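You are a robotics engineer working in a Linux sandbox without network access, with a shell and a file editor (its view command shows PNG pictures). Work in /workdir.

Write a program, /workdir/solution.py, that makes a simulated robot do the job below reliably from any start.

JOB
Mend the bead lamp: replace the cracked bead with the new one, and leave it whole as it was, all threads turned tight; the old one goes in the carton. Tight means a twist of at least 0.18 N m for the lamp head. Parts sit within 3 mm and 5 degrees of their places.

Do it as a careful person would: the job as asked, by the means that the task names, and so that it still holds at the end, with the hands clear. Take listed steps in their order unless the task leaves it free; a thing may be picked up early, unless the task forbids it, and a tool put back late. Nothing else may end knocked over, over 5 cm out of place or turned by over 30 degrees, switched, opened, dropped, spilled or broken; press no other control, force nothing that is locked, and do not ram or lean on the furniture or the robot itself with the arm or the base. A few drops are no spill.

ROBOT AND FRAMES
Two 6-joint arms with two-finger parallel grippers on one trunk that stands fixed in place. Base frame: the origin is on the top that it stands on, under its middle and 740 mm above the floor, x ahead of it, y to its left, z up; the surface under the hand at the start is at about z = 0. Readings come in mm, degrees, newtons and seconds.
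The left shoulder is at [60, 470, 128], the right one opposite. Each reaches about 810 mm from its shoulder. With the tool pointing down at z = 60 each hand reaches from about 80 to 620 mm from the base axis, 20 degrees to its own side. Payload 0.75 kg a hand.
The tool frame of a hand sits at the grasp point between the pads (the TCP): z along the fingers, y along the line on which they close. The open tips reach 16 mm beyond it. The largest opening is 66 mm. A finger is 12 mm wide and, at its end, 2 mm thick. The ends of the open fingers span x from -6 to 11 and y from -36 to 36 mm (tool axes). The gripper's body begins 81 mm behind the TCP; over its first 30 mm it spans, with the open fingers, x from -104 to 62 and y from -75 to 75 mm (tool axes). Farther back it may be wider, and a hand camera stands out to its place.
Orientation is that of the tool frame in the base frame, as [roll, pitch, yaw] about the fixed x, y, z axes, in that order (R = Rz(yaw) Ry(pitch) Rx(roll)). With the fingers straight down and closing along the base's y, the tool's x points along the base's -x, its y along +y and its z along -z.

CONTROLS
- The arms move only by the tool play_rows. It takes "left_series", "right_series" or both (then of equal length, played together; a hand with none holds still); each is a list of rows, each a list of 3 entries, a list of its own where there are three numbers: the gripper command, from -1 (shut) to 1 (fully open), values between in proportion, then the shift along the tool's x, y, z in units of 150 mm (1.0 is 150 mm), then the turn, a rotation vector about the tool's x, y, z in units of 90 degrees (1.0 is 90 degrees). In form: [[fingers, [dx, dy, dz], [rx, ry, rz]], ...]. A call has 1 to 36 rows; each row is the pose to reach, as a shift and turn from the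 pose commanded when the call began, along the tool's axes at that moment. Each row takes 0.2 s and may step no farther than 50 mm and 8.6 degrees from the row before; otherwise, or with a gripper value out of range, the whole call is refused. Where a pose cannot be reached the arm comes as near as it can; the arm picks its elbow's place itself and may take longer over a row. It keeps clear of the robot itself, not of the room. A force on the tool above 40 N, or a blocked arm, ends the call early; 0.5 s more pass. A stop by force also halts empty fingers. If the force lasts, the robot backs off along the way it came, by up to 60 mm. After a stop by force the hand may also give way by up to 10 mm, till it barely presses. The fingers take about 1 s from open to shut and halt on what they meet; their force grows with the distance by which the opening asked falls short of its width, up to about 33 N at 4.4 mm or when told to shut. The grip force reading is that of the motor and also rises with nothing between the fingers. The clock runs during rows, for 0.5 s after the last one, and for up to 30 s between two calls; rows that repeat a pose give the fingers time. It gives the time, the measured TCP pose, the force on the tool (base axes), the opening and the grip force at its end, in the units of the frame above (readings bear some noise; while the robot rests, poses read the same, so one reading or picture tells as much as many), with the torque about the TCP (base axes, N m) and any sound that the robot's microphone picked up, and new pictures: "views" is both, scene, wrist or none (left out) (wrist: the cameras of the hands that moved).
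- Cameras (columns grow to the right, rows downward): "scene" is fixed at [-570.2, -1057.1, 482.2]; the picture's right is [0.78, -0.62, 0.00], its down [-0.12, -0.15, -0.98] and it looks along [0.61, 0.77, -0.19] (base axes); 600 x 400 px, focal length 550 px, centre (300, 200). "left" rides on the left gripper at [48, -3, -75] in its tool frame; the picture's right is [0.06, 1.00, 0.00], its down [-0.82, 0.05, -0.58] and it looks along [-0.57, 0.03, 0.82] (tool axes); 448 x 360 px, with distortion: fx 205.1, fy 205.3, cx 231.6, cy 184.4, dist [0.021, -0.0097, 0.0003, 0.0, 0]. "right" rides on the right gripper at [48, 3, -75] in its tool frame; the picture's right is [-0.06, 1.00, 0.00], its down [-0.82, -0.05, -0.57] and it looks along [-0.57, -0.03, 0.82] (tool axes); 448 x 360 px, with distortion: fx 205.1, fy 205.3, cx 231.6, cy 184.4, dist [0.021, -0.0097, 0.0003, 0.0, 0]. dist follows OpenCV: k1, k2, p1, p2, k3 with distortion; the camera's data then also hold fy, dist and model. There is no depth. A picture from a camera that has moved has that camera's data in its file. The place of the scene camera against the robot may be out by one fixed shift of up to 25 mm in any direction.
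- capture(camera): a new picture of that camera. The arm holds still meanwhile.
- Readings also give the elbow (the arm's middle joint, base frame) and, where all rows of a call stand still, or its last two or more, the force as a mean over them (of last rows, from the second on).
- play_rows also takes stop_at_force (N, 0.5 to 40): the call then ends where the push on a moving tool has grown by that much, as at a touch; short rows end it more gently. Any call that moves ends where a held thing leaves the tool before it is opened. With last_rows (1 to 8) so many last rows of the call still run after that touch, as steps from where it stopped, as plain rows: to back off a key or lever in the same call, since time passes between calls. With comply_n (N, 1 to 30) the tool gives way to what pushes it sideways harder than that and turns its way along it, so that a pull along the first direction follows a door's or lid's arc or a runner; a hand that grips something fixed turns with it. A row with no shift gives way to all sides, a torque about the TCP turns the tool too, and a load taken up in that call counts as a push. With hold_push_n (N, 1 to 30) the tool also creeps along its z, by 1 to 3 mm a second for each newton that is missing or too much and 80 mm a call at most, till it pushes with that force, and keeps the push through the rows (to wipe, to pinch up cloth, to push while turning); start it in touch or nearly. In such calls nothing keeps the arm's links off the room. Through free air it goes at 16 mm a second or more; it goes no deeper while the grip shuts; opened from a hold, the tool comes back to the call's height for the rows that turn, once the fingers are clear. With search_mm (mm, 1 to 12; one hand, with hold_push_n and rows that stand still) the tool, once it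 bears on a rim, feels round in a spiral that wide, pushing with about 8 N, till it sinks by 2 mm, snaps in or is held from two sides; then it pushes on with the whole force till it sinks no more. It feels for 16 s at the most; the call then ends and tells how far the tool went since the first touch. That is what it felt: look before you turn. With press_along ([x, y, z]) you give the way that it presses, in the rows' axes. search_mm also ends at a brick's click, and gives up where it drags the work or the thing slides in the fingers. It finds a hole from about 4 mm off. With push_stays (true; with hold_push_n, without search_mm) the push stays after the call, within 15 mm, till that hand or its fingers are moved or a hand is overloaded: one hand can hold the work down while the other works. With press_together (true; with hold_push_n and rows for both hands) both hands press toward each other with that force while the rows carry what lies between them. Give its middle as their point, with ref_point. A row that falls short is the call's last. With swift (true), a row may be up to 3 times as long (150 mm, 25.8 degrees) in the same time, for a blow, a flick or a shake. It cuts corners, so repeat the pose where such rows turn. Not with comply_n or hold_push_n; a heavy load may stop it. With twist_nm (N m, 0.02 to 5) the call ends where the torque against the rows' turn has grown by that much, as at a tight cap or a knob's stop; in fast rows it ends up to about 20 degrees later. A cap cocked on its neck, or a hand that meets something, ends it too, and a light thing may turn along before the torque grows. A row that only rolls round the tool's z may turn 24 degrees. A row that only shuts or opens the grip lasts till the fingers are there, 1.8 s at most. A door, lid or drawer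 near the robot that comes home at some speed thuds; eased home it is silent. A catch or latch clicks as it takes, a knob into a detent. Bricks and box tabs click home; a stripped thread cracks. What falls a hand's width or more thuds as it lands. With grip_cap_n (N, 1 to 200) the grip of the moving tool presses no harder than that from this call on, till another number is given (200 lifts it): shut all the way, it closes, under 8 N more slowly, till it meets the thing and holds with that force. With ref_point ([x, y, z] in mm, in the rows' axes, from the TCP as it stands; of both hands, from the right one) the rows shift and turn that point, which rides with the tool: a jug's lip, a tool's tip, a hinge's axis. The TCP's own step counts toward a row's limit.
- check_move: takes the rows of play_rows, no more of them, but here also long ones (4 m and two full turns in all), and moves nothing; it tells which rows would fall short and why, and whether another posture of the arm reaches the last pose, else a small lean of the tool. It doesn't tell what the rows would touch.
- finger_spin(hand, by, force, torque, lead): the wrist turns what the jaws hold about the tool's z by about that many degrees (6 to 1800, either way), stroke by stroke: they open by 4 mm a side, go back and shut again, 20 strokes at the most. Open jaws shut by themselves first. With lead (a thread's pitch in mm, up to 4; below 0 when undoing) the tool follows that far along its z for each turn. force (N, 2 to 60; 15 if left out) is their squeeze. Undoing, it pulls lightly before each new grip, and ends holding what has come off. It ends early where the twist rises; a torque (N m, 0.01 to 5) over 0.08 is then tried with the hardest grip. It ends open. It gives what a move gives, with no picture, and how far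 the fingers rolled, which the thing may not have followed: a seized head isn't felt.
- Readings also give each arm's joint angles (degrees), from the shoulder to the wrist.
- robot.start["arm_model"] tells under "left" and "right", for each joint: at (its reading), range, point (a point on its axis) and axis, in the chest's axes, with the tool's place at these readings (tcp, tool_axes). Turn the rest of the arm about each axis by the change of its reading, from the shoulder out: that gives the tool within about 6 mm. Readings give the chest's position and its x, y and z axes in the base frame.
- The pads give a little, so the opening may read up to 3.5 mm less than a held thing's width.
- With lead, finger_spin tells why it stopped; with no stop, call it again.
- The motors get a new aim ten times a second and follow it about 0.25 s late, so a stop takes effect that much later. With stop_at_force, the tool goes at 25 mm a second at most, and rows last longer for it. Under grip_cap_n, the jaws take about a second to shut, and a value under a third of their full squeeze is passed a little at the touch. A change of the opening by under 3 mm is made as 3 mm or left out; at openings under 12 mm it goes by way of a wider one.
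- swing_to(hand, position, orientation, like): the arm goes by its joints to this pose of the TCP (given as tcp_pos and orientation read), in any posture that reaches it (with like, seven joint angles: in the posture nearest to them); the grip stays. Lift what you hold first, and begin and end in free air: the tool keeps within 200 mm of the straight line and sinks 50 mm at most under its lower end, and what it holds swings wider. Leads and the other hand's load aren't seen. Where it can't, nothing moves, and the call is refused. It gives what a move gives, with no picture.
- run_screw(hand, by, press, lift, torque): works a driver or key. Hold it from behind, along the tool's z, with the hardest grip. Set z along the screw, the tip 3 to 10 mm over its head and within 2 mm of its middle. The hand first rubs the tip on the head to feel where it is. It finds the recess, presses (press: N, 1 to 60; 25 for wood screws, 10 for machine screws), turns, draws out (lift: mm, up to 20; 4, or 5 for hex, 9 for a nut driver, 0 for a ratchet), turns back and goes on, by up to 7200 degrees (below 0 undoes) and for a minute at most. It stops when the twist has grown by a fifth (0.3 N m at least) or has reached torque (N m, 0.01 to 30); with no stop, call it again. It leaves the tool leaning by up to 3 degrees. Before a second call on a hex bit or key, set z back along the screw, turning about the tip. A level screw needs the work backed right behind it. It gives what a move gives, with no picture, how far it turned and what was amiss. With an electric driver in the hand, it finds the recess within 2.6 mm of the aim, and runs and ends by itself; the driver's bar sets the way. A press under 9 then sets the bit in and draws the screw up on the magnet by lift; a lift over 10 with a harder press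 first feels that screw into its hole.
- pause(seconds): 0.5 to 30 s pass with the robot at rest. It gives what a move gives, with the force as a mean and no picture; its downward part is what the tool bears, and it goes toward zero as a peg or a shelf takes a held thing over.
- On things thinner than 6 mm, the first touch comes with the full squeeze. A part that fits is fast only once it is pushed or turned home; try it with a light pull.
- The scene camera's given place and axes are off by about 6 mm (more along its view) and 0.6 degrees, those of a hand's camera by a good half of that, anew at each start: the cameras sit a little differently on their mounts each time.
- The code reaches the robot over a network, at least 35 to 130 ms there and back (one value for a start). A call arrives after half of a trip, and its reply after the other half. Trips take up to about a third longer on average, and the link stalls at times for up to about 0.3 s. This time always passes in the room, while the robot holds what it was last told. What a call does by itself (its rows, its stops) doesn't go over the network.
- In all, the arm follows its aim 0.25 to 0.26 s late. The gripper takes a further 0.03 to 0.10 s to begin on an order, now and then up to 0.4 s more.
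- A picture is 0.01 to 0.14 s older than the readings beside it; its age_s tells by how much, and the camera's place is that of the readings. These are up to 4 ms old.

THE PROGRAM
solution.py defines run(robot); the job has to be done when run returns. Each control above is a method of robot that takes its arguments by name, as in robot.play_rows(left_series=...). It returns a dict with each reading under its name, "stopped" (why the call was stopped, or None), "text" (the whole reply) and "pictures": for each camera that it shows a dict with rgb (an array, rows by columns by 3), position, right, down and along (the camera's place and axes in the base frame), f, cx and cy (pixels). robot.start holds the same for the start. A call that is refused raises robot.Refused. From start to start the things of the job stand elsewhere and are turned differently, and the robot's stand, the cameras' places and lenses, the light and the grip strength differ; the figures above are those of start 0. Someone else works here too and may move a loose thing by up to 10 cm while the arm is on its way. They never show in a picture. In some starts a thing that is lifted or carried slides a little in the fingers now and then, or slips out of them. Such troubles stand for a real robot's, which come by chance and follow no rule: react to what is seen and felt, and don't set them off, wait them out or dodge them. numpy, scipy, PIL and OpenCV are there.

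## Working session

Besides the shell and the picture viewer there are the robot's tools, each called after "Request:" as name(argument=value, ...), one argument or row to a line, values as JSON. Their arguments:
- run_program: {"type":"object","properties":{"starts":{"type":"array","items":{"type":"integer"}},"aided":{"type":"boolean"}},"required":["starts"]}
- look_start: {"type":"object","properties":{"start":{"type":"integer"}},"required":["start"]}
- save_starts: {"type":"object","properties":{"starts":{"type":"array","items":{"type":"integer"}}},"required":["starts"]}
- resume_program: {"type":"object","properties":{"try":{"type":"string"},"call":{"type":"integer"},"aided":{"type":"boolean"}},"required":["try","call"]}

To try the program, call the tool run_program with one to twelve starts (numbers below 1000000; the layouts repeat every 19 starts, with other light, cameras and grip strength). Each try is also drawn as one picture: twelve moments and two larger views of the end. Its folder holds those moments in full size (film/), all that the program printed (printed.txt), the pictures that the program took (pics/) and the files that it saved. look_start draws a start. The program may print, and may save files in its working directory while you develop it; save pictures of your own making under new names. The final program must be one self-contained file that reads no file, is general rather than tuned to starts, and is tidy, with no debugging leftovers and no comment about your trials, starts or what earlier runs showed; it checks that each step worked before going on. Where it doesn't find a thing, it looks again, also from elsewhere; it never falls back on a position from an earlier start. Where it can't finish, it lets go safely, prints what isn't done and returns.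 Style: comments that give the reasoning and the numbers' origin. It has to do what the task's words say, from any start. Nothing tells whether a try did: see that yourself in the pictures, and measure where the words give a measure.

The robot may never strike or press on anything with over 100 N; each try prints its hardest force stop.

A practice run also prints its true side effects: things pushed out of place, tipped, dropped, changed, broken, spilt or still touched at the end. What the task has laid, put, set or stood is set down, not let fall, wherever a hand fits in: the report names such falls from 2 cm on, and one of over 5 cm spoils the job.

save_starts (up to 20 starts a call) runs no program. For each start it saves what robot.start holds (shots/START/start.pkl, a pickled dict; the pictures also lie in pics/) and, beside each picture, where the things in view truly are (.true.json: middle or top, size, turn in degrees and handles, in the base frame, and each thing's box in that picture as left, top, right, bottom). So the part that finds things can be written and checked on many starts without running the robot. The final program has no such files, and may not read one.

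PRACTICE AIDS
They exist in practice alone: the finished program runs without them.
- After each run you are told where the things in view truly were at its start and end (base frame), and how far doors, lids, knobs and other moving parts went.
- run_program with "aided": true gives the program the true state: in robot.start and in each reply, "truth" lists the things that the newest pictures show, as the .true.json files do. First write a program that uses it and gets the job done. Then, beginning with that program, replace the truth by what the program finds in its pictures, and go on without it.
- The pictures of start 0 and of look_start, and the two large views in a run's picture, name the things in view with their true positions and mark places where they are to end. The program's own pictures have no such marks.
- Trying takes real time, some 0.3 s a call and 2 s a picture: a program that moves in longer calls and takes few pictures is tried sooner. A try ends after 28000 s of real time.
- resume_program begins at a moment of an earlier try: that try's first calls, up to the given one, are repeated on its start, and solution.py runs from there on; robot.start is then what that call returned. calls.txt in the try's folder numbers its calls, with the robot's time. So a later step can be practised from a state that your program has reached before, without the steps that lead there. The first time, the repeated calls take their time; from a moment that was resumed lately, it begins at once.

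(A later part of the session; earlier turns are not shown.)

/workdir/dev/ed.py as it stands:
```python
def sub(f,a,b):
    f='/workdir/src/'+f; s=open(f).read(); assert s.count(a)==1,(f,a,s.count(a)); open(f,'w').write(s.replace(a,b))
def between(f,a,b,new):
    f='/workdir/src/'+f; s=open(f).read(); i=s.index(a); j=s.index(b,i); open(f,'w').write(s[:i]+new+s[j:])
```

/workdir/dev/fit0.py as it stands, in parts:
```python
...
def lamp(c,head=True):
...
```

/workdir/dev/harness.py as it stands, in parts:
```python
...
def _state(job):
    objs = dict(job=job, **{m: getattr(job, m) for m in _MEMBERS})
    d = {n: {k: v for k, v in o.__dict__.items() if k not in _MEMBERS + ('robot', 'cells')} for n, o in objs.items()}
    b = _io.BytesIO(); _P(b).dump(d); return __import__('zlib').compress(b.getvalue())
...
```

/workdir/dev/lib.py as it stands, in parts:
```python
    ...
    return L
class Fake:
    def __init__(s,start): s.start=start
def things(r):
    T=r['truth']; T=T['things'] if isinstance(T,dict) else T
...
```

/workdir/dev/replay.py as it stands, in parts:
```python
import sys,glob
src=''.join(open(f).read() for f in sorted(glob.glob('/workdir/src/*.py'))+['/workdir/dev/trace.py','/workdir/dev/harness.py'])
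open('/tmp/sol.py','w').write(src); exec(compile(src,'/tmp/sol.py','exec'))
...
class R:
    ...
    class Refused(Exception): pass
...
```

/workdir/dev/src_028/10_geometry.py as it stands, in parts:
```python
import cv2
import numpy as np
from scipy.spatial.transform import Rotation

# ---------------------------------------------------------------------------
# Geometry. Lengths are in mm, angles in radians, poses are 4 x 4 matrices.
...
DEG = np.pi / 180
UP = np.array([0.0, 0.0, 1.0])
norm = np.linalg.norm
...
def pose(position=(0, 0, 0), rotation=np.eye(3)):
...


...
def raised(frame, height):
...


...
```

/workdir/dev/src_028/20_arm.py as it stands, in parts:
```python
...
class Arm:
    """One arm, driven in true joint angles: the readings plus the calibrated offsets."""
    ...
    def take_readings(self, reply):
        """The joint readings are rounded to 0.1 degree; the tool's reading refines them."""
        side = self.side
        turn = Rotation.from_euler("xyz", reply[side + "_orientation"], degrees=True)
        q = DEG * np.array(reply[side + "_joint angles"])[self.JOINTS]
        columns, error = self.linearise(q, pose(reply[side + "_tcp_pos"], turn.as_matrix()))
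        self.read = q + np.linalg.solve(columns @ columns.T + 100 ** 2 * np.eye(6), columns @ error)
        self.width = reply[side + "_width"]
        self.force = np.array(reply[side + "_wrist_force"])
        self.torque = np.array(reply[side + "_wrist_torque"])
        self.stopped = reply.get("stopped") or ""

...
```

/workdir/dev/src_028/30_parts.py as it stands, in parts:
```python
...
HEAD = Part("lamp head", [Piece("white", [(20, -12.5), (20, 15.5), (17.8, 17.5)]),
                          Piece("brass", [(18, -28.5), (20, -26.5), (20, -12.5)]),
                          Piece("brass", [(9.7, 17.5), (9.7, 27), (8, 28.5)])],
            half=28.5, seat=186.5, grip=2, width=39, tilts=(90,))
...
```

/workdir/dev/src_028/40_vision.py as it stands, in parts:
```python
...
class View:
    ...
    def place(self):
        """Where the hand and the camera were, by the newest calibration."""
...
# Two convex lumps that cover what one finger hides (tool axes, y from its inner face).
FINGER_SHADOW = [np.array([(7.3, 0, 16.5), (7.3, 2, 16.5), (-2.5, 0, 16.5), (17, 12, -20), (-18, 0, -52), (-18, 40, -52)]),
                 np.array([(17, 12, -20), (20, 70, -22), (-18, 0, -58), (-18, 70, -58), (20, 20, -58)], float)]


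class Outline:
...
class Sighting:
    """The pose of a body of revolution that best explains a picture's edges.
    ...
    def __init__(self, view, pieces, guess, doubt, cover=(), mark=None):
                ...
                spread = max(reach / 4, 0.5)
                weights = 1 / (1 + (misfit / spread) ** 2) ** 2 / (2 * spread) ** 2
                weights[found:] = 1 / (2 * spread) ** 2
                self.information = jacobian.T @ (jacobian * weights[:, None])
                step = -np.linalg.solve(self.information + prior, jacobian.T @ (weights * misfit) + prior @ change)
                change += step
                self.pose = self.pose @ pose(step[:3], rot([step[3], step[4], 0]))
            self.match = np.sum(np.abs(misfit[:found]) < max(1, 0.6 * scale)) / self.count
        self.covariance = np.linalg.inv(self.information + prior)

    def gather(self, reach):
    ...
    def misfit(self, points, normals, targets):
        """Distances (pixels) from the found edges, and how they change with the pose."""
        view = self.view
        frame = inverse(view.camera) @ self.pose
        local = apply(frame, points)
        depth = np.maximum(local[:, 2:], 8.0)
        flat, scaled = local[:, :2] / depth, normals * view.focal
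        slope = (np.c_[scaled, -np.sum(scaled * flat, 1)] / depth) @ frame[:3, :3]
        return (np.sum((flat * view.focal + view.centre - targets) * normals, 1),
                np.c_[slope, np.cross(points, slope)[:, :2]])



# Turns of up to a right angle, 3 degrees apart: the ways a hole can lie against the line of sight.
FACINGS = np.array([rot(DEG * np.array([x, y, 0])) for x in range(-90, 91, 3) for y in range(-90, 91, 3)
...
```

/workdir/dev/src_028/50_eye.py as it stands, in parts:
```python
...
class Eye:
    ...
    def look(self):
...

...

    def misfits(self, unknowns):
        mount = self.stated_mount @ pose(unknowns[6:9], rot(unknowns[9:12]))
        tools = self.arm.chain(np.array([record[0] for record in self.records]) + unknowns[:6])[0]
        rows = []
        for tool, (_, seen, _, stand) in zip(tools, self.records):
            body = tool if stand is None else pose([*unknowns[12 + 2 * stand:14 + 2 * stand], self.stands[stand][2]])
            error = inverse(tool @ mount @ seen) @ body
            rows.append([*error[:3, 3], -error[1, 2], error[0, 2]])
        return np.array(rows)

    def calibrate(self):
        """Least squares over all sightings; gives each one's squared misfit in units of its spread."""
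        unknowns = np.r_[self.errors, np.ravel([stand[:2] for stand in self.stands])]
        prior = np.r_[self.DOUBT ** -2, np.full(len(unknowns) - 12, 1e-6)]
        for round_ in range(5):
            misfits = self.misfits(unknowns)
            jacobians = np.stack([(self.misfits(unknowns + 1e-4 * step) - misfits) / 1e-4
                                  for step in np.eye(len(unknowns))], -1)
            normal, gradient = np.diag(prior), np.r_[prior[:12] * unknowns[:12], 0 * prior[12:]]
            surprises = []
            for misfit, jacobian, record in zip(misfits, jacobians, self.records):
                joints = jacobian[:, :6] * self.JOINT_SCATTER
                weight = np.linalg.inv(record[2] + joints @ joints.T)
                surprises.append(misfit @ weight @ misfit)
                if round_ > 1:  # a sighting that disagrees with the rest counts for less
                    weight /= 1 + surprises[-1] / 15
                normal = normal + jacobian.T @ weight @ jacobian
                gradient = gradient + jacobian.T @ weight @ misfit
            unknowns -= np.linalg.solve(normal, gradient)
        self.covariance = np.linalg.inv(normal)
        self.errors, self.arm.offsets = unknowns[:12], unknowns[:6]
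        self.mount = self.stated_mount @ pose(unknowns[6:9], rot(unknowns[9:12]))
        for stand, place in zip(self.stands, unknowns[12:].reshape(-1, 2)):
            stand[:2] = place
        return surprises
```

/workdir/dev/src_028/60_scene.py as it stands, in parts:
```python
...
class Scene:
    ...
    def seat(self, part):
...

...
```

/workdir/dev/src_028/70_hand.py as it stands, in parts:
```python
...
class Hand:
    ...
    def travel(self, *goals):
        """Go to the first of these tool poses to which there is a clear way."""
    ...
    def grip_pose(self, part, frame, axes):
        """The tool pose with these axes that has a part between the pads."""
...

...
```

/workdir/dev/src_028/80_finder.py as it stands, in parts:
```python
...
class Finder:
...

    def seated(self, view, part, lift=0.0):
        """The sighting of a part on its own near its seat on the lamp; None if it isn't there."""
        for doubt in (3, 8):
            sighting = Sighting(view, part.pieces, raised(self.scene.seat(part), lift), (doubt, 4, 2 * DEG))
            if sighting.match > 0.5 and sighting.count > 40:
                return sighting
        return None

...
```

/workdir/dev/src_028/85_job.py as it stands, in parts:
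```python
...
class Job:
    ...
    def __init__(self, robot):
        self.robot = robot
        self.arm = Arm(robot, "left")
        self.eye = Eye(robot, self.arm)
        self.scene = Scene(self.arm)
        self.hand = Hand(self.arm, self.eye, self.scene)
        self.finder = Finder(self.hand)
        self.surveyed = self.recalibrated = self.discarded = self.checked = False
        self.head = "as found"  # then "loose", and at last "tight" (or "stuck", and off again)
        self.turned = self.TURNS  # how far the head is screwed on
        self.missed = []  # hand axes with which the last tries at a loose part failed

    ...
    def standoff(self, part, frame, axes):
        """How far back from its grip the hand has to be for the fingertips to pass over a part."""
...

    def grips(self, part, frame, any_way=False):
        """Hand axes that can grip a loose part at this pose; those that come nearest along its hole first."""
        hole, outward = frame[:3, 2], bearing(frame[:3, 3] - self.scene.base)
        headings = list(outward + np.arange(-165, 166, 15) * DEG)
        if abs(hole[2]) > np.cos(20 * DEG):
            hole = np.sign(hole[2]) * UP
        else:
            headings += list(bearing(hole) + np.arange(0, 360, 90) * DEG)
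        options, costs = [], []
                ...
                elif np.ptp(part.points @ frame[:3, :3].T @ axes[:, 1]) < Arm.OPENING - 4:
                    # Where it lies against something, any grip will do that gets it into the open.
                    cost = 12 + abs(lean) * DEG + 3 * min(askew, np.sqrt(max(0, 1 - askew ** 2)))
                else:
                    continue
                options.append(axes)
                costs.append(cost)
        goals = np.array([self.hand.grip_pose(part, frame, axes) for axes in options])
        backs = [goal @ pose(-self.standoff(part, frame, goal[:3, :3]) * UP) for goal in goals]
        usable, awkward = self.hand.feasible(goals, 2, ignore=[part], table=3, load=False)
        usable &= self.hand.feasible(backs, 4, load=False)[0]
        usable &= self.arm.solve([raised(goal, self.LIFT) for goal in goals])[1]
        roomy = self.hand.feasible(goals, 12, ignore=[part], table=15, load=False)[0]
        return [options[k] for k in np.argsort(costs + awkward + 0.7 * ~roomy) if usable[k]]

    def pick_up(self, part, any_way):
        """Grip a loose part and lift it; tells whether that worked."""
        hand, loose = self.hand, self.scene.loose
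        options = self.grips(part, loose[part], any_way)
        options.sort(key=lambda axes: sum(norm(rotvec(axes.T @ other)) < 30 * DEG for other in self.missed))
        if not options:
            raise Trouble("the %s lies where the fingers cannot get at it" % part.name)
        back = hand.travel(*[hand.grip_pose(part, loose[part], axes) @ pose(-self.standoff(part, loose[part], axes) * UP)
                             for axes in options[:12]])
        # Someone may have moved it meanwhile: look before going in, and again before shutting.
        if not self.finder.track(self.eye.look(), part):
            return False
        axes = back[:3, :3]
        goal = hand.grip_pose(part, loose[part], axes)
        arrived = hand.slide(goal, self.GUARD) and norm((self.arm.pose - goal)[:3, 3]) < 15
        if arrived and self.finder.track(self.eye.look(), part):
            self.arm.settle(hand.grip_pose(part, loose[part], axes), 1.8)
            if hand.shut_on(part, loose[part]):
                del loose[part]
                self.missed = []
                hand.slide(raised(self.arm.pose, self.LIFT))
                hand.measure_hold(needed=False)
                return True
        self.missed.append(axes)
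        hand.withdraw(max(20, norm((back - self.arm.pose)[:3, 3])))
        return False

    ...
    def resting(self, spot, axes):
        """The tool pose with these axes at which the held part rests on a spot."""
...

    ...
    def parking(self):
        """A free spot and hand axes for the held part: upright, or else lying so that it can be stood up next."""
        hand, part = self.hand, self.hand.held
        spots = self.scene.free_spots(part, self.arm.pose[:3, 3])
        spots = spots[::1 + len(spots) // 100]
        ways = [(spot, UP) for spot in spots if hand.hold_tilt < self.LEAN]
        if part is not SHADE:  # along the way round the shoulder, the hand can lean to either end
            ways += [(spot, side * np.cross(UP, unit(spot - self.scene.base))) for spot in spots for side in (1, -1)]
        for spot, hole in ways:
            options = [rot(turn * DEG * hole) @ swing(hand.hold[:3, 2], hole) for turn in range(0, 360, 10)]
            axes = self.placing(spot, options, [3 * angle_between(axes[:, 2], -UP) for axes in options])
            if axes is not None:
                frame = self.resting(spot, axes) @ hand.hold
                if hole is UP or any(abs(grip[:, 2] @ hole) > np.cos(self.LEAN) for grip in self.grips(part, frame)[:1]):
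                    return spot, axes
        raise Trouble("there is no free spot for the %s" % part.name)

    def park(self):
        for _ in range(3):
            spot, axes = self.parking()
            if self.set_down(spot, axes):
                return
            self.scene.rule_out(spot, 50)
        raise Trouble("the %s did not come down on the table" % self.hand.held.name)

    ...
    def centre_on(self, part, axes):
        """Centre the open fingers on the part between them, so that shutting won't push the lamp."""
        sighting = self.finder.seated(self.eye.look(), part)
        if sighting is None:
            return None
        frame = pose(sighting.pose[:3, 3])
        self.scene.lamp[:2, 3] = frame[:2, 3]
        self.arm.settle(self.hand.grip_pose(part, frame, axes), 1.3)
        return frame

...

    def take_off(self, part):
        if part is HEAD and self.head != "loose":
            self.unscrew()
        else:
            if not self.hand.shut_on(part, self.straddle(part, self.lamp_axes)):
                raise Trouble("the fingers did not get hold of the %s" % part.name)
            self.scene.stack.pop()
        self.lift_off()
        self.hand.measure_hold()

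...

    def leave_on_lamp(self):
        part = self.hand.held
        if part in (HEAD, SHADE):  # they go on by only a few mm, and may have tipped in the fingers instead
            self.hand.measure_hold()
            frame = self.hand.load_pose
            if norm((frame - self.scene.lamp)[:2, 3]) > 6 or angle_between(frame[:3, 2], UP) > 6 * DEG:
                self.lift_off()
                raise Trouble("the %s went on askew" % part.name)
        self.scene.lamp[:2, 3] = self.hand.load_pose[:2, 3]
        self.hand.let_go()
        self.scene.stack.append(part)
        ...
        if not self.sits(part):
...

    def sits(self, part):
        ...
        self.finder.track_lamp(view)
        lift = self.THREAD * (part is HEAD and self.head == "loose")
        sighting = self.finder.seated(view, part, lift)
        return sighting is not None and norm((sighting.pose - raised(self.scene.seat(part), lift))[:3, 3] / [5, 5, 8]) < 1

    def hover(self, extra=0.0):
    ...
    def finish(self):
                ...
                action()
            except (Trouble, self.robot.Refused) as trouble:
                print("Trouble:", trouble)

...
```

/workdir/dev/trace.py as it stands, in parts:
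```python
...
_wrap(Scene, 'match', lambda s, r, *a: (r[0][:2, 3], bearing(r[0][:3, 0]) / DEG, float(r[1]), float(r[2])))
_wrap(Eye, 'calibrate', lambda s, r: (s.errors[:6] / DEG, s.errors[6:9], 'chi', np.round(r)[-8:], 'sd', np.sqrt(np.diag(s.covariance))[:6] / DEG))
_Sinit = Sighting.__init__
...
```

```bash
cd /workdir && cat > /tmp/e.py <<'E'
exec(open('/workdir/dev/ed.py').read())
sub('20_arm.py','''        self.force = np.array(reply[side + "_wrist_force"])
        self.torque = np.array(reply[side + "_wrist_torque"])
''','')
sub('40_vision.py','''        self.covariance = np.linalg.inv(self.information + prior)
''','')
sub('50_eye.py','''        self.covariance = np.linalg.inv(normal)
''','')
sub('40_vision.py','''FINGER_SHADOW = [np.array([(7.3, 0, 16.5), (7.3, 2, 16.5), (-2.5, 0, 16.5), (17, 12, -20), (-18, 0, -52), (-18, 40, -52)]),
                 np.array([(17, 12, -20), (20, 70, -22), (-18, 0, -58), (-18, 70, -58), (20, 20, -58)], float)]''',
'''FINGER_SHADOW = [
    np.array([(7.3, 0, 16.5), (7.3, 2, 16.5), (-2.5, 0, 16.5), (17, 12, -20), (-18, 0, -52), (-18, 40, -52)]),
    np.array([(17, 12, -20), (20, 70, -22), (-18, 0, -58), (-18, 70, -58), (20, 20, -58)], float),
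]''')
sub('85_job.py','''        back = hand.travel(*[hand.grip_pose(part, loose[part], axes) @ pose(-self.standoff(part, loose[part], axes) * UP)
                             for axes in options[:12]])
''','''        back = hand.travel(*[self.approach(part, loose[part], axes) for axes in options[:12]])
''')
sub('85_job.py','''        backs = [goal @ pose(-self.standoff(part, frame, goal[:3, :3]) * UP) for goal in goals]
''','''        backs = [self.approach(part, frame, axes) for axes in options]
''')
sub('85_job.py','''    def grips(self, part''','''    def approach(self, part, frame, axes):
        """The tool pose from which the hand goes straight in to grip a part."""
        return self.hand.grip_pose(part, frame, axes) @ pose(-self.standoff(part, frame, axes) * UP)

    def grips(self, part''')
sub('85_job.py','''            if axes is not None:
                frame = self.resting(spot, axes) @ hand.hold
                if hole is UP or any(abs(grip[:, 2] @ hole) > np.cos(self.LEAN) for grip in self.grips(part, frame)[:1]):
                    return spot, axes
''','''            if axes is None:
                continue
            if hole is UP or any(abs(grip[:, 2] @ hole) > np.cos(self.LEAN)
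                                 for grip in self.grips(part, self.resting(spot, axes) @ hand.hold)[:1]):
                return spot, axes
''')
sub('85_job.py','''        lift = self.THREAD * (part is HEAD and self.head == "loose")
        sighting = self.finder.seated(view, part, lift)
        return sighting is not None and norm((sighting.pose - raised(self.scene.seat(part), lift))[:3, 3] / [5, 5, 8]) < 1
''','''        place = raised(self.scene.seat(part), self.THREAD * (part is HEAD and self.head == "loose"))
        sighting = self.finder.seated(view, part, place)
        return sighting is not None and norm((sighting.pose - place)[:3, 3] / [5, 5, 8]) < 1
''')
sub('85_job.py','self.finder.seated(self.eye.look(), part)','self.finder.seated(self.eye.look(), part, self.scene.seat(part))')
sub('80_finder.py','''    def seated(self, view, part, lift=0.0):
        """The sighting of a part on its own near its seat on the lamp; None if it isn't there."""
        for doubt in (3, 8):
            sighting = Sighting(view, part.pieces, raised(self.scene.seat(part), lift), (doubt, 4, 2 * DEG))''','''    def seated(self, view, part, place):
        """The sighting of a part on its own near its place on the lamp; None if it isn't there."""
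        for doubt in (3, 8):
            sighting = Sighting(view, part.pieces, place, (doubt, 4, 2 * DEG))''')
sub('85_job.py','''    def park(self):
''','''    def park(self):
        """Set the held part down on a free spot of the table."""
''')
sub('85_job.py','''    def take_off(self, part):
''','''    def take_off(self, part):
        """Take the lamp's top part into the hand."""
''')
sub('85_job.py','''    def leave_on_lamp(self):
''','''    def leave_on_lamp(self):
        """Let go of the part on the lamp, and see that it stays in its place."""
''')
sub('50_eye.py','''    def misfits(self, unknowns):
''','''    def misfits(self, unknowns):
        """For each sighting, the shift and tilt between where it puts its thing and where that stands."""
''')
sub('40_vision.py','''np.c_[slope, np.cross(points, slope)[:, :2]])



''','''np.c_[slope, np.cross(points, slope)[:, :2]])


''')
sub('10_geometry.py','import cv2\n','''"""Mend the bead lamp.

From the top down the lamp is a shade on a peg, a head screwed on a rod, and a spindle, a disc
and the cracked bead threaded on that rod. The left hand takes these off and stands them on
free table, lays the cracked bead in the carton, threads the new bead, the disc and the spindle
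on, screws the head tight and sets the shade back.

The holes leave under a millimetre of play, far less than the arm's readings are out by. So the
hand camera first calibrates the arm on the lamp, then measures each part in the fingers and on
the table by fitting its outline, and the last millimetre is found by touch.
"""
import cv2
''')
sub('10_geometry.py','''import Rotation

# ----''','''import Rotation

# ----''')
s=open('/workdir/dev/trace.py').read()
s=s.replace(", 'sd', np.sqrt(np.diag(s.covariance))[:6] / DEG))","))")
s+='''_take = Arm.take_readings
def _tk(s, reply):
    _take(s, reply); s.force = np.array(reply[s.side + "_wrist_force"]); s.torque = np.array(reply[s.side + "_wrist_torque"])
Arm.take_readings = _tk
'''
open('/workdir/dev/trace.py','w').write(s)
E
python3 /tmp/e.py; grep -n covariance dev/trace.py src/*.py;  awk 'length>120{print FILENAME": "FNR": "length}' src/*.py
```

```text
src/50_eye.py:55:        self.records = []  # joint readings, pose seen from the camera, its covariance, stand
```

```bash
cd /workdir && cat > /tmp/e.py <<'E'
exec(open('/workdir/dev/ed.py').read())
sub('85_job.py','''        self.robot = robot
        self.arm = Arm(robot, "left")''','''        self.robot = robot
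        # A refused call, or a fit that breaks down numerically, is trouble like any other.
        self.mishaps = (Trouble, robot.Refused, ValueError, cv2.error)
        self.arm = Arm(robot, "left")''')
s=open('/workdir/src/85_job.py').read().replace('except (Trouble, self.robot.Refused) as trouble:','except self.mishaps as trouble:')
open('/workdir/src/85_job.py','w').write(s)
s=open('/workdir/dev/harness.py').read().replace("('robot', 'cells')","('robot', 'cells', 'mishaps')")
open('/workdir/dev/harness.py','w').write(s)
s=open('/workdir/dev/lib.py').read().replace("class Fake:\n","class Fake:\n    class Refused(Exception): pass\n")
open('/workdir/dev/lib.py','w').write(s)
E
python3 /tmp/e.py; dev/build.sh "" "" "$(cat dev/drops.py; echo 'DROP = 0.011; LIMIT = 1800')"; cat dev/replay.py
```

```text
import sys,glob
src=''.join(open(f).read() for f in sorted(glob.glob('/workdir/src/*.py'))+['/workdir/dev/trace.py','/workdir/dev/harness.py'])
open('/tmp/sol.py','w').write(src); exec(compile(src,'/tmp/sol.py','exec'))
REPLAY=(sys.argv[1],int(sys.argv[2]) if len(sys.argv)>2 else 10**6); OFFLINE=True
class R:
    start=None
    class Refused(Exception): pass
run(R())
```

```bash
cd /workdir && python3 dev/replay.py 017_start70 2>&1 | tail -5; tail -3 /tmp/trace.txt | cut -c1-200
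```

```text
ended at 67
real 5 s, cpu 6 s, clock 127, calls 67, pictures 25
[62 120]    turn_head -5.59 0.28 -> False turned 481.46 M -0.03 at [197.54, 173.13, 188.82] F [0.0, 3.3, 4.6] [192.0, 175.0, 85.0] t0 -122.0 [192.0, 175.0, 189.0] t0
[65 125]    seated . lamp head [197.4, 174.0, 187.1] -> S(0.98 n191 [197.0, 173.9, 188.8] ax[0.0, -0.002, 1.0]) [192.0, 175.0, 189.0] t0
[67 127] REPLAY DIVERGED play_rows play_rows ['left_series', 'hold_push_n'] ['left_series']
```

Request:
run_program(
  starts=[90,91,92,93,94,95,96,97,98,99,100,101],
  aided=true,
)

```text
start 90: the program ran to its end; ended at 358 s after 186 calls; force stops 0; side effects: none; picture: runs/029_start90/film.png
truly, at the start (base frame, mm): lamp foot middle [195.0, 249.0, 85.0], turned -48.0 degrees; yellow drum middle [195.0, 249.0, 45.0], turned -48.0 degrees; bead middle [270.0, 463.0, 31.0], turned -94.0 degrees; pink disc middle [195.0, 249.0, 115.0], turned -48.0 degrees; blue spindle middle [195.0, 249.0, 141.0], turned -48.0 degrees; dome shade middle [195.0, 249.0, 208.0], turned -48.0 degrees; cracked bead middle [195.0, 249.0, 83.0], turned -48.0 degrees; scrap tray top [262.0, -4.0, 4.0], turned -94.0 degrees; leaflet middle [508.0, 421.0, 133.0], turned -82.0 degrees; scarf middle [307.0, -371.0, 25.0], its own corners [[291.0, -389.0, 6.0], [272.0, -489.0, 36.0], [252.0, -434.0, 53.0], [410.0, -254.0, 1.0]], 25% lying open; small board middle [275.0, 494.0, 4.0], turned -79.0 degrees
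truly, at the end (base frame, mm): lamp foot middle [195.0, 249.0, 85.0], turned -48.0 degrees; yellow drum middle [195.0, 249.0, 45.0], turned -48.0 degrees; bead middle [280.0, 355.0, 23.0], turned 86.0 degrees; pink disc middle [195.0, 249.0, 115.0], turned -48.0 degrees; blue spindle middle [195.0, 249.0, 141.0], turned -48.0 degrees; dome shade middle [296.0, 590.0, 41.0], turned 31.0 degrees; lamp head middle [195.0, 249.0, 186.0], turned -48.0 degrees; cracked bead middle [195.0, 249.0, 83.0], turned -48.0 degrees; scrap tray top [262.0, -4.0, 4.0], turned -94.0 degrees; scarf middle [307.0, -371.0, 25.0], its own corners [[291.0, -389.0, 6.0], [272.0, -489.0, 36.0], [252.0, -434.0, 53.0], [410.0, -254.0, 1.0]], 25% lying open; small board middle [275.0, 494.0, 4.0], turned -79.0 degrees; leaflet middle [508.0, 421.0, 133.0], turned -82.0 degrees
test drop: shade [212.0, 256.0, 350.0] [267.6, 607.5, 353.8]
Trouble: the shade slipped out of the fingers
Trouble: the shade was not found
Trouble: the shade was not found
Trouble: the shade was not found
Trouble: the shade was not found
Not done: the new bead is not on the lamp; the shade is not on the lamp; the cracked bead is not in the carton
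real 547 s, cpu 35 s, clock 358, calls 186, pictures 77

start 91: the program ran to its end; ended at 684 s after 422 calls; force stops 0; side effects: none; picture: runs/029_start91/film.png
truly, at the start (base frame, mm): lamp foot middle [232.0, 147.0, 85.0], turned -103.0 degrees; yellow drum middle [232.0, 147.0, 45.0], turned -103.0 degrees; bead middle [254.0, 477.0, 31.0], turned -177.0 degrees; pink disc middle [232.0, 147.0, 115.0], turned -103.0 degrees; blue spindle middle [232.0, 147.0, 141.0], turned -103.0 degrees; dome shade middle [232.0, 147.0, 208.0], turned -103.0 degrees; cracked bead middle [232.0, 147.0, 83.0], turned -103.0 degrees; scrap tray top [252.0, -27.0, 4.0], turned -79.0 degrees; leaflet middle [474.0, 419.0, 133.0], turned -90.0 degrees; scarf middle [307.0, -371.0, 25.0], its own corners [[291.0, -389.0, 6.0], [272.0, -489.0, 36.0], [252.0, -434.0, 53.0], [410.0, -254.0, 1.0]], 25% lying open; small board middle [238.0, 519.0, 4.0], turned -78.0 degrees
truly, at the end (base frame, mm): lamp foot middle [232.0, 148.0, 85.0], turned -103.0 degrees; yellow drum middle [232.0, 148.0, 45.0], turned -103.0 degrees; bead middle [232.0, 148.0, 83.0], turned 112.0 degrees; pink disc middle [231.0, 148.0, 115.0], turned -96.0 degrees; blue spindle middle [232.0, 148.0, 141.0], turned -96.0 degrees; dome shade middle [231.0, 148.0, 208.0], turned -109.0 degrees; cracked bead middle [246.0, -23.0, 27.0], turned -110.0 degrees; scrap tray top [252.0, -26.0, 4.0], turned -79.0 degrees; scarf middle [307.0, -371.0, 25.0], its own corners [[291.0, -389.0, 6.0], [272.0, -489.0, 36.0], [252.0, -434.0, 53.0], [410.0, -254.0, 1.0]], 25% lying open; small board middle [238.0, 519.0, 4.0], turned -78.0 degrees; leaflet middle [494.0, 415.0, 133.0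], turned -96.0 degrees
test drop: shade [244.0, 144.0, 350.0] [263.7, 644.1, 349.5]
Trouble: the shade slipped out of the fingers
test drop: lamp head [174.0, 270.0, 218.0] [163.5, 271.3, 179.1]
Trouble: the lamp head slipped out of the fingers
test drop: spindle [243.0, 144.0, 147.0] [235.6, 152.3, 205.9]
Trouble: the spindle slipped out of the fingers
test drop: lamp head [142.0, 323.0, 95.0] [146.7, 317.3, 74.5]
Trouble: the lamp head slipped out of the fingers
The lamp is mended.
real 1207 s, cpu 28 s, clock 684, calls 422, pictures 116

start 92: the program ran to its end; ended at 620 s after 374 calls; force stops 0; side effects: none; picture: runs/029_start92/film.png
truly, at the start (base frame, mm): lamp foot middle [174.0, 169.0, 85.0], turned -134.0 degrees; yellow drum middle [174.0, 169.0, 45.0], turned -134.0 degrees; bead middle [218.0, 354.0, 31.0], turned -12.0 degrees; pink disc middle [174.0, 169.0, 115.0], turned -134.0 degrees; blue spindle middle [174.0, 169.0, 141.0], turned -134.0 degrees; dome shade middle [174.0, 169.0, 208.0], turned -134.0 degrees; cracked bead middle [174.0, 169.0, 83.0], turned -134.0 degrees; scrap tray top [230.0, -106.0, 4.0], turned -110.0 degrees; leaflet middle [462.0, 353.0, 133.0], turned -101.0 degrees; scarf middle [307.0, -471.0, 25.0], its own corners [[291.0, -489.0, 6.0], [272.0, -589.0, 36.0], [252.0, -534.0, 53.0], [410.0, -354.0, 1.0]], 25% lying open; small board middle [248.0, 378.0, 4.0], turned -98.0 degrees
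truly, at the end (base frame, mm): lamp foot middle [174.0, 169.0, 85.0], turned -134.0 degrees; yellow drum middle [174.0, 169.0, 45.0], turned -134.0 degrees; bead middle [218.0, 354.0, 31.0], turned -12.0 degrees; dome shade middle [294.0, 267.0, 33.0], turned -18.0 degrees; lamp head middle [250.0, 493.0, 29.0], turned -58.0 degrees; cracked bead middle [226.0, -105.0, 27.0], turned -142.0 degrees; scrap tray top [230.0, -106.0, 4.0], turned -110.0 degrees; scarf middle [307.0, -471.0, 25.0], its own corners [[291.0, -489.0, 6.0], [272.0, -589.0, 36.0], [252.0, -534.0, 53.0], [410.0, -354.0, 1.0]], 25% lying open; small board middle [248.0, 378.0, 4.0], turned -98.0 degrees; leaflet middle [463.0, 353.0, 133.0], turned -101.0 degrees
test drop: shade [181.0, 165.0, 241.0] [174.3, 166.7, 288.0]
Trouble: the shade slipped out of the fingers
test drop: shade [181.0, 165.0, 300.0] [277.3, 250.8, 300.4]
Trouble: the shade slipped out of the fingers
Trouble: the shade could not be taken up the right way
Trouble: the shade could not be taken up the right way
Trouble: the shade could not be taken up the right way
Trouble: the shade could not be taken up the right way
Not done: the new bead is not on the lamp; the disc is not on the lamp; the spindle is not on the lamp; the lamp head is not on the lamp; the shade is not on the lamp
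real 1033 s, cpu 62 s, clock 620, calls 374, pictures 152

start 93: the program ran to its end; ended at 311 s after 191 calls; force stops 0; side effects: lamp cracked was dropped, not set down; picture: runs/029_start93/film.png
truly, at the start (base frame, mm): lamp foot middle [124.0, 165.0, 85.0], turned -34.0 degrees; yellow drum middle [124.0, 165.0, 45.0], turned -34.0 degrees; bead middle [226.0, 504.0, 31.0], turned -113.0 degrees; pink disc middle [124.0, 165.0, 115.0], turned -34.0 degrees; blue spindle middle [124.0, 165.0, 141.0], turned -34.0 degrees; dome shade middle [124.0, 165.0, 208.0], turned -34.0 degrees; cracked bead middle [124.0, 165.0, 83.0], turned -34.0 degrees; scrap tray top [249.0, -64.0, 4.0], turned -75.0 degrees; scarf middle [307.0, -371.0, 25.0], its own corners [[291.0, -389.0, 6.0], [272.0, -489.0, 36.0], [252.0, -434.0, 53.0], [410.0, -254.0, 1.0]], 25% lying open; leaflet middle [507.0, 414.0, 133.0], turned -81.0 degrees; small board middle [258.0, 507.0, 4.0], turned -90.0 degrees
truly, at the end (base frame, mm): lamp foot middle [123.0, 165.0, 85.0], turned -33.0 degrees; yellow drum middle [123.0, 165.0, 45.0], turned -27.0 degrees; bead middle [226.0, 504.0, 31.0], turned -113.0 degrees; pink disc middle [321.0, 308.0, 9.0], turned 11.0 degrees; blue spindle middle [201.0, 307.0, 17.0], turned -6.0 degrees; lamp head middle [274.0, 201.0, 29.0], turned -8.0 degrees; cracked bead middle [688.0, -37.0, 26.0], turned 75.0 degrees; scrap tray top [249.0, -64.0, 4.0], turned -75.0 degrees; scarf middle [307.0, -371.0, 25.0], its own corners [[291.0, -389.0, 6.0], [272.0, -489.0, 36.0], [252.0, -434.0, 53.0], [410.0, -254.0, 1.0]], 25% lying open; small board middle [258.0, 507.0, 4.0], turned -90.0 degrees; leaflet middle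 [507.0, 414.0, 133.0], turned -81.0 degrees
test drop: shade [174.0, 701.0, 346.0] [181.5, 728.0, 177.3]
Trouble: the shade slipped out of the fingers
test drop: cracked bead [118.0, 162.0, 97.0] [121.8, 157.5, 220.6]
Trouble: the cracked bead slipped out of the fingers
test drop: cracked bead [115.0, 163.0, 220.0] [230.1, 96.5, 223.8]
Trouble: the cracked bead slipped out of the fingers
Trouble: the cracked bead lies where the fingers cannot get at it
Trouble: the cracked bead lies where the fingers cannot get at it
Trouble: the cracked bead lies where the fingers cannot get at it
Trouble: the cracked bead lies where the fingers cannot get at it
Not done: the new bead is not on the lamp; the disc is not on the lamp; the spindle is not on the lamp; the lamp head is not on the lamp; the shade is not on the lamp; the cracked bead is not in the carton
real 546 s, cpu 12 s, clock 311, calls 191, pictures 59

start 94: the program ran to its end; ended at 748 s after 457 calls; force stops 0; side effects: none; picture: runs/029_start94/film.png
truly, at the start (base frame, mm): lamp foot middle [97.0, 192.0, 85.0], turned -32.0 degrees; yellow drum middle [97.0, 192.0, 45.0], turned -32.0 degrees; bead middle [235.0, 373.0, 31.0], turned -159.0 degrees; pink disc middle [97.0, 192.0, 115.0], turned -32.0 degrees; blue spindle middle [97.0, 192.0, 141.0], turned -32.0 degrees; dome shade middle [97.0, 192.0, 208.0], turned -32.0 degrees; cracked bead middle [97.0, 192.0, 83.0], turned -32.0 degrees; scarf middle [257.0, -421.0, 25.0], its own corners [[241.0, -439.0, 6.0], [222.0, -539.0, 36.0], [202.0, -484.0, 53.0], [360.0, -304.0, 1.0]], 25% lying open; leaflet middle [442.0, 383.0, 133.0], turned -85.0 degrees; small board middle [226.0, 397.0, 4.0], turned -113.0 degrees
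truly, at the end (base frame, mm): lamp foot middle [96.0, 192.0, 85.0], turned -33.0 degrees; yellow drum middle [95.0, 192.0, 45.0], turned -38.0 degrees; bead middle [95.0, 192.0, 83.0], turned 25.0 degrees; pink disc middle [95.0, 193.0, 115.0], turned -32.0 degrees; blue spindle middle [95.0, 193.0, 141.0], turned -30.0 degrees; dome shade middle [95.0, 193.0, 208.0], turned -26.0 degrees; cracked bead middle [179.0, -47.0, 27.0], turned -26.0 degrees; scarf middle [257.0, -421.0, 25.0], its own corners [[241.0, -439.0, 6.0], [222.0, -539.0, 36.0], [202.0, -484.0, 53.0], [360.0, -304.0, 1.0]], 25% lying open; leaflet middle [442.0, 383.0, 133.0], turned -85.0 degrees; small board middle [226.0, 397.0, 4.0], turned -113.0 degrees
test drop: shade [98.0, 185.0, 350.0] [285.3, 308.2, 350.7]
Trouble: the shade slipped out of the fingers
test drop: lamp head [96.0, 192.0, 216.0] [273.3, 431.6, 207.7]
Trouble: the lamp head slipped out of the fingers
test drop: shade [237.0, 259.0, 134.0] [234.6, 257.8, 201.7]
Trouble: the shade slipped out of the fingers
test drop: new bead [238.0, 375.0, 199.0] [103.2, 154.5, 211.9]
Trouble: the new bead slipped out of the fingers
The lamp is mended.
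real 1295 s, cpu 22 s, clock 748, calls 457, pictures 122

start 95: the program ran to its end; ended at 527 s after 310 calls; force stops 0; side effects: lamp cracked was dropped, not set down; picture: runs/029_start95/film.png
truly, at the start (base frame, mm): lamp foot middle [182.0, 175.0, 85.0], turned -80.0 degrees; yellow drum middle [182.0, 175.0, 45.0], turned -80.0 degrees; bead middle [217.0, 417.0, 31.0], turned 26.0 degrees; pink disc middle [182.0, 175.0, 115.0], turned -80.0 degrees; blue spindle middle [182.0, 175.0, 141.0], turned -80.0 degrees; dome shade middle [182.0, 175.0, 208.0], turned -80.0 degrees; cracked bead middle [182.0, 175.0, 83.0], turned -80.0 degrees; scrap tray top [256.0, -40.0, 4.0], turned -108.0 degrees; scarf middle [307.0, -371.0, 25.0], its own corners [[291.0, -389.0, 6.0], [272.0, -489.0, 36.0], [252.0, -434.0, 53.0], [410.0, -254.0, 1.0]], 25% lying open; leaflet middle [472.0, 408.0, 133.0], turned -80.0 degrees; small board middle [238.0, 436.0, 4.0], turned -85.0 degrees
truly, at the end (base frame, mm): lamp foot middle [182.0, 173.0, 85.0], turned -79.0 degrees; yellow drum middle [182.0, 173.0, 45.0], turned -79.0 degrees; bead middle [217.0, 417.0, 31.0], turned 26.0 degrees; pink disc middle [239.0, 559.0, 9.0], turned 20.0 degrees; blue spindle middle [55.0, 273.0, 17.0], turned -99.0 degrees; lamp head middle [290.0, 287.0, 29.0], turned -58.0 degrees; cracked bead middle [335.0, 279.0, 26.0], turned 49.0 degrees; scrap tray top [256.0, -40.0, 4.0], turned -108.0 degrees; scarf middle [307.0, -371.0, 25.0], its own corners [[291.0, -389.0, 6.0], [272.0, -489.0, 36.0], [252.0, -434.0, 53.0], [410.0, -254.0, 1.0]], 25% lying open; small board middle [238.0, 436.0, 4.0], turned -85.0 degrees; leaflet middle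 [472.0, 408.0, 133.0], turned -80.0 degrees
test drop: cracked bead [249.0, 115.0, 222.0] [264.8, -12.4, 117.6]
Trouble: the cracked bead slipped out of the fingers
Trouble: the cracked bead was not found
Trouble: the cracked bead was not found
Trouble: the cracked bead was not found
Trouble: the cracked bead was not found
Not done: the new bead is not on the lamp; the disc is not on the lamp; the spindle is not on the lamp; the lamp head is not on the lamp; the shade is not on the lamp; the cracked bead is not in the carton
real 821 s, cpu 20 s, clock 527, calls 310, pictures 117

start 96: the program ran to its end; ended at 797 s after 479 calls; force stops 0; side effects: none; picture: runs/029_start96/film.png
truly, at the start (base frame, mm): lamp foot middle [96.0, 235.0, 85.0], turned -116.0 degrees; yellow drum middle [96.0, 235.0, 45.0], turned -116.0 degrees; bead middle [290.0, 482.0, 31.0], turned -128.0 degrees; pink disc middle [96.0, 235.0, 115.0], turned -116.0 degrees; blue spindle middle [96.0, 235.0, 141.0], turned -116.0 degrees; dome shade middle [96.0, 235.0, 208.0], turned -116.0 degrees; cracked bead middle [96.0, 235.0, 83.0], turned -116.0 degrees; scrap tray top [239.0, -57.0, 4.0], turned -74.0 degrees; leaflet middle [495.0, 423.0, 133.0], turned -81.0 degrees; scarf middle [307.0, -371.0, 25.0], its own corners [[291.0, -389.0, 6.0], [272.0, -489.0, 36.0], [252.0, -434.0, 53.0], [410.0, -254.0, 1.0]], 25% lying open; small board middle [266.0, 433.0, 4.0], turned -94.0 degrees
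truly, at the end (base frame, mm): lamp foot middle [90.0, 260.0, 85.0], turned -113.0 degrees; yellow drum middle [89.0, 260.0, 45.0], turned -113.0 degrees; bead middle [89.0, 260.0, 83.0], turned 149.0 degrees; pink disc middle [89.0, 259.0, 115.0], turned -168.0 degrees; blue spindle middle [194.0, 168.0, 17.0], turned -97.0 degrees; dome shade middle [89.0, 260.0, 208.0], turned -117.0 degrees; cracked bead middle [237.0, -53.0, 27.0], turned -107.0 degrees; scrap tray top [239.0, -57.0, 4.0], turned -74.0 degrees; scarf middle [307.0, -371.0, 25.0], its own corners [[291.0, -389.0, 6.0], [272.0, -489.0, 36.0], [252.0, -434.0, 53.0], [410.0, -254.0, 1.0]], 25% lying open; small board middle [266.0, 433.0, 4.0], turned -94.0 degrees; leaflet middle [495.0, 423.0, 133.0], turned -81.0 degrees
test drop: disc [96.0, 230.0, 259.0] [351.4, 714.3, 256.5]
Trouble: the disc slipped out of the fingers
test drop: cracked bead [95.0, 227.0, 97.0] [100.9, 229.2, 194.3]
Trouble: the cracked bead slipped out of the fingers
test drop: spindle [244.0, 173.0, 79.0] [123.0, 185.7, 191.0]
Trouble: the spindle slipped out of the fingers
test drop: lamp head [229.0, 307.0, 262.0] [109.1, 204.2, 259.9]
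Trouble: the lamp head slipped out of the fingers
Trouble: the lamp head went on askew
Trouble: the rod did not go into the lamp head
The lamp is mended.
real 1440 s, cpu 26 s, clock 797, calls 479, pictures 121

start 97: the program ran to its end; ended at 841 s after 511 calls; force stops 0; side effects: none; picture: runs/029_start97/film.png
truly, at the start (base frame, mm): lamp foot middle [185.0, 27.0, 85.0], turned -88.0 degrees; yellow drum middle [185.0, 27.0, 45.0], turned -88.0 degrees; bead middle [277.0, 238.0, 26.0], turned -126.0 degrees; pink disc middle [185.0, 27.0, 115.0], turned -88.0 degrees; blue spindle middle [185.0, 27.0, 141.0], turned -88.0 degrees; dome shade middle [185.0, 27.0, 208.0], turned -88.0 degrees; cracked bead middle [185.0, 27.0, 83.0], turned -88.0 degrees; scrap tray top [191.0, -163.0, 4.0], turned -60.0 degrees; scarf middle [257.0, -521.0, 25.0], its own corners [[241.0, -539.0, 6.0], [222.0, -639.0, 36.0], [202.0, -584.0, 53.0], [360.0, -404.0, 1.0]], 25% lying open; leaflet middle [405.0, 306.0, 133.0], turned -92.0 degrees; small board middle [208.0, 321.0, 4.0], turned -101.0 degrees; carton middle [191.0, -163.0, 14.0], turned -60.0 degrees
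truly, at the end (base frame, mm): lamp foot middle [185.0, 27.0, 85.0], turned -88.0 degrees; yellow drum middle [185.0, 27.0, 45.0], turned -88.0 degrees; bead middle [185.0, 27.0, 83.0], turned -79.0 degrees; pink disc middle [185.0, 27.0, 115.0], turned -76.0 degrees; blue spindle middle [185.0, 27.0, 141.0], turned 69.0 degrees; dome shade middle [185.0, 28.0, 208.0], turned -89.0 degrees; cracked bead middle [193.0, -170.0, 27.0], turned -93.0 degrees; scrap tray top [191.0, -163.0, 4.0], turned -60.0 degrees; scarf middle [257.0, -521.0, 25.0], its own corners [[241.0, -539.0, 6.0], [222.0, -639.0, 36.0], [202.0, -584.0, 53.0], [360.0, -404.0, 1.0]], 25% lying open; leaflet middle [405.0, 306.0, 133.0], turned -92.0 degrees; small board middle [208.0, 321.0, 4.0], turned -101.0 degrees
test drop: spindle [119.0, 249.0, 210.0] [286.9, 532.5, 198.3]
Trouble: the spindle slipped out of the fingers
test drop: new bead [213.0, 299.0, 201.0] [283.9, 546.1, 198.0]
Trouble: the new bead slipped out of the fingers
test drop: new bead [191.0, 511.0, 129.0] [124.6, 685.4, 131.1]
Trouble: the new bead slipped out of the fingers
test drop: new bead [71.0, 608.0, 91.0] [78.5, 642.5, 81.7]
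Trouble: the new bead slipped out of the fingers
The lamp is mended.
real 1416 s, cpu 27 s, clock 841, calls 511, pictures 142

start 98: the program ran to its end; ended at 678 s after 435 calls; force stops 0; side effects: none; picture: runs/029_start98/film.png
truly, at the start (base frame, mm): lamp foot middle [214.0, 212.0, 85.0], turned -68.0 degrees; yellow drum middle [214.0, 212.0, 45.0], turned -68.0 degrees; bead middle [241.0, 455.0, 31.0], turned 43.0 degrees; pink disc middle [214.0, 212.0, 115.0], turned -68.0 degrees; dome shade middle [214.0, 212.0, 208.0], turned -68.0 degrees; cracked bead middle [214.0, 212.0, 83.0], turned -68.0 degrees; scrap tray top [231.0, -41.0, 4.0], turned -98.0 degrees; leaflet middle [467.0, 445.0, 133.0], turned -83.0 degrees; scarf middle [307.0, -371.0, 25.0], its own corners [[291.0, -389.0, 6.0], [272.0, -489.0, 36.0], [252.0, -434.0, 53.0], [410.0, -254.0, 1.0]], 25% lying open; small board middle [241.0, 418.0, 4.0], turned -64.0 degrees
truly, at the end (base frame, mm): lamp foot middle [212.0, 212.0, 85.0], turned -69.0 degrees; yellow drum middle [212.0, 212.0, 45.0], turned -69.0 degrees; bead middle [212.0, 212.0, 83.0], turned -13.0 degrees; pink disc middle [212.0, 212.0, 115.0], turned 45.0 degrees; blue spindle middle [212.0, 212.0, 141.0], turned -70.0 degrees; dome shade middle [212.0, 212.0, 208.0], turned -63.0 degrees; cracked bead middle [230.0, -35.0, 27.0], turned -81.0 degrees; scrap tray top [231.0, -41.0, 4.0], turned -98.0 degrees; scarf middle [307.0, -371.0, 25.0], its own corners [[291.0, -389.0, 6.0], [272.0, -489.0, 36.0], [252.0, -434.0, 53.0], [410.0, -254.0, 1.0]], 25% lying open; leaflet middle [467.0, 445.0, 133.0], turned -84.0 degrees; small board middle [241.0, 418.0, 4.0], turned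 -64.0 degrees
test drop: lamp head [175.0, 271.0, 217.0] [104.7, 262.5, 157.1]
Trouble: the lamp head slipped out of the fingers
test drop: disc [213.0, 208.0, 205.0] [217.7, 210.5, 252.6]
Trouble: the disc slipped out of the fingers
test drop: disc [355.0, 750.0, 20.0] [351.1, 752.4, 70.6]
Trouble: the disc slipped out of the fingers
test drop: disc [352.0, 750.0, 303.0] [442.0, 504.4, 299.4]
Trouble: the disc slipped out of the fingers
The lamp is mended.
real 1209 s, cpu 24 s, clock 678, calls 435, pictures 119

start 99: the program ran to its end; ended at 619 s after 378 calls; force stops 0; side effects: lamp head was dropped, not set down; lamp disc was dropped, not set down; lamp shade was dropped, not set down; picture: runs/029_start99/film.png
truly, at the start (base frame, mm): lamp foot middle [104.0, 234.0, 85.0], turned -72.0 degrees; yellow drum middle [104.0, 234.0, 45.0], turned -72.0 degrees; bead middle [221.0, 455.0, 31.0], turned 72.0 degrees; pink disc middle [104.0, 234.0, 115.0], turned -72.0 degrees; blue spindle middle [104.0, 234.0, 141.0], turned -72.0 degrees; dome shade middle [104.0, 234.0, 208.0], turned -72.0 degrees; cracked bead middle [104.0, 234.0, 83.0], turned -72.0 degrees; scrap tray top [264.0, -14.0, 4.0], turned -95.0 degrees; scarf middle [307.0, -371.0, 25.0], its own corners [[291.0, -389.0, 6.0], [272.0, -489.0, 36.0], [252.0, -434.0, 53.0], [410.0, -254.0, 1.0]], 25% lying open; small board middle [270.0, 451.0, 4.0], turned -99.0 degrees; leaflet middle [506.0, 405.0, 133.0], turned -79.0 degrees
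truly, at the end (base frame, mm): lamp foot middle [104.0, 235.0, 85.0], turned -73.0 degrees; yellow drum middle [104.0, 235.0, 45.0], turned -73.0 degrees; bead middle [104.0, 235.0, 83.0], turned -6.0 degrees; pink disc middle [104.0, 235.0, 115.0], turned -78.0 degrees; blue spindle middle [104.0, 235.0, 141.0], turned -73.0 degrees; dome shade middle [104.0, 235.0, 208.0], turned -61.0 degrees; cracked bead middle [265.0, -10.0, 27.0], turned -62.0 degrees; scrap tray top [264.0, -14.0, 4.0], turned -95.0 degrees; scarf middle [307.0, -371.0, 25.0], its own corners [[291.0, -389.0, 6.0], [272.0, -489.0, 36.0], [252.0, -434.0, 53.0], [410.0, -254.0, 1.0]], 25% lying open; small board middle [270.0, 451.0, 4.0], turned -99.0 degrees; leaflet middle [506.0, 405.0, 133.0], turned -79.0 degrees
test drop: shade [115.0, 228.0, 240.0] [109.9, 241.0, 295.3]
Trouble: the shade slipped out of the fingers
test drop: shade [116.0, 227.0, 348.0] [259.1, 614.5, 346.6]
Trouble: the shade slipped out of the fingers
test drop: lamp head [112.0, 234.0, 258.0] [135.4, 233.2, 261.5]
Trouble: the lamp head slipped out of the fingers
test drop: disc [365.0, 170.0, 198.0] [358.2, 174.2, 62.0]
Trouble: the disc slipped out of the fingers
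The lamp is mended.
real 1103 s, cpu 22 s, clock 619, calls 378, pictures 102

start 100: the program ran to its end; ended at 698 s after 443 calls; force stops 0; side effects: lamp head was dropped, not set down; lamp spindle was dropped, not set down; lamp shade was dropped, not set down; picture: runs/029_start100/film.png
truly, at the start (base frame, mm): lamp foot middle [135.0, 229.0, 85.0], turned -52.0 degrees; yellow drum middle [135.0, 229.0, 45.0], turned -52.0 degrees; bead middle [287.0, 478.0, 31.0], turned 58.0 degrees; pink disc middle [135.0, 229.0, 115.0], turned -52.0 degrees; blue spindle middle [135.0, 229.0, 141.0], turned -52.0 degrees; dome shade middle [135.0, 229.0, 208.0], turned -52.0 degrees; cracked bead middle [135.0, 229.0, 83.0], turned -52.0 degrees; scrap tray top [235.0, 2.0, 4.0], turned -114.0 degrees; leaflet middle [483.0, 431.0, 133.0], turned -91.0 degrees; scarf middle [307.0, -371.0, 25.0], its own corners [[291.0, -389.0, 6.0], [272.0, -489.0, 36.0], [252.0, -434.0, 53.0], [410.0, -254.0, 1.0]], 25% lying open; small board middle [255.0, 450.0, 4.0], turned -69.0 degrees
truly, at the end (base frame, mm): lamp foot middle [135.0, 230.0, 85.0], turned -51.0 degrees; yellow drum middle [135.0, 230.0, 45.0], turned -51.0 degrees; bead middle [135.0, 230.0, 83.0], turned -17.0 degrees; pink disc middle [135.0, 230.0, 115.0], turned -53.0 degrees; blue spindle middle [135.0, 230.0, 141.0], turned -47.0 degrees; dome shade middle [135.0, 230.0, 208.0], turned -33.0 degrees; cracked bead middle [233.0, -2.0, 27.0], turned -49.0 degrees; scrap tray top [235.0, 2.0, 4.0], turned -114.0 degrees; scarf middle [307.0, -371.0, 25.0], its own corners [[291.0, -389.0, 6.0], [272.0, -489.0, 36.0], [252.0, -434.0, 53.0], [410.0, -254.0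, 1.0]], 25% lying open; small board middle [255.0, 450.0, 4.0], turned -69.0 degrees; leaflet middle [483.0, 431.0, 133.0], turned -91.0 degrees
test drop: shade [138.0, 227.0, 349.0] [303.4, 512.3, 349.7]
Trouble: the shade slipped out of the fingers
test drop: lamp head [139.0, 230.0, 258.0] [178.0, 216.0, 264.1]
Trouble: the lamp head slipped out of the fingers
test drop: spindle [197.0, 617.0, 260.0] [211.3, 625.0, 130.8]
Trouble: the spindle slipped out of the fingers
test drop: shade [199.0, 651.0, 129.0] [238.9, 703.6, 138.8]
Trouble: the shade slipped out of the fingers
Trouble: the lamp head slipped out of the fingers
The lamp is mended.
real 1186 s, cpu 29 s, clock 698, calls 443, pictures 123

start 101: the program ran to its end; ended at 621 s after 393 calls; force stops 0; side effects: none; picture: runs/029_start101/film.png
truly, at the start (base frame, mm): lamp foot middle [218.0, 124.0, 85.0], turned -9.0 degrees; yellow drum middle [218.0, 124.0, 45.0], turned -9.0 degrees; bead middle [222.0, 487.0, 26.0], turned -148.0 degrees; pink disc middle [218.0, 124.0, 115.0], turned -9.0 degrees; blue spindle middle [218.0, 124.0, 141.0], turned -9.0 degrees; dome shade middle [218.0, 124.0, 208.0], turned -9.0 degrees; cracked bead middle [218.0, 124.0, 83.0], turned -9.0 degrees; scrap tray top [249.0, -131.0, 4.0], turned -80.0 degrees; leaflet middle [467.0, 344.0, 133.0], turned -100.0 degrees; scarf middle [307.0, -471.0, 25.0], its own corners [[291.0, -489.0, 6.0], [272.0, -589.0, 36.0], [252.0, -534.0, 53.0], [410.0, -354.0, 1.0]], 25% lying open; small board middle [250.0, 310.0, 4.0], turned -85.0 degrees
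truly, at the end (base frame, mm): lamp foot middle [219.0, 125.0, 85.0], turned -8.0 degrees; yellow drum middle [219.0, 125.0, 45.0], turned -8.0 degrees; bead middle [219.0, 125.0, 83.0], turned 40.0 degrees; pink disc middle [219.0, 125.0, 115.0], turned 1.0 degrees; blue spindle middle [219.0, 125.0, 141.0], turned -19.0 degrees; dome shade middle [218.0, 125.0, 208.0], turned -6.0 degrees; cracked bead middle [255.0, -165.0, 30.0], turned -14.0 degrees; scrap tray top [249.0, -162.0, 4.0], turned -96.0 degrees; scarf middle [307.0, -471.0, 25.0], its own corners [[291.0, -489.0, 6.0], [272.0, -589.0, 36.0], [252.0, -534.0, 53.0], [410.0, -354.0, 1.0]], 25% lying open; leaflet middle [467.0, 344.0, 133.0], turned -100.0 degrees; small board middle [250.0, 310.0, 4.0], turned -85.0 degrees; carton middle [249.0, -162.0, 14.0], turned -96.0 degrees
test drop: cracked bead [210.0, 112.0, 218.0] [243.5, 76.3, 227.9]
Trouble: the cracked bead slipped out of the fingers
test drop: new bead [228.0, 472.0, 93.0] [284.9, 444.1, 65.7]
Trouble: the new bead slipped out of the fingers
The lamp is mended.
real 1117 s, cpu 18 s, clock 621, calls 393, pictures 104
```

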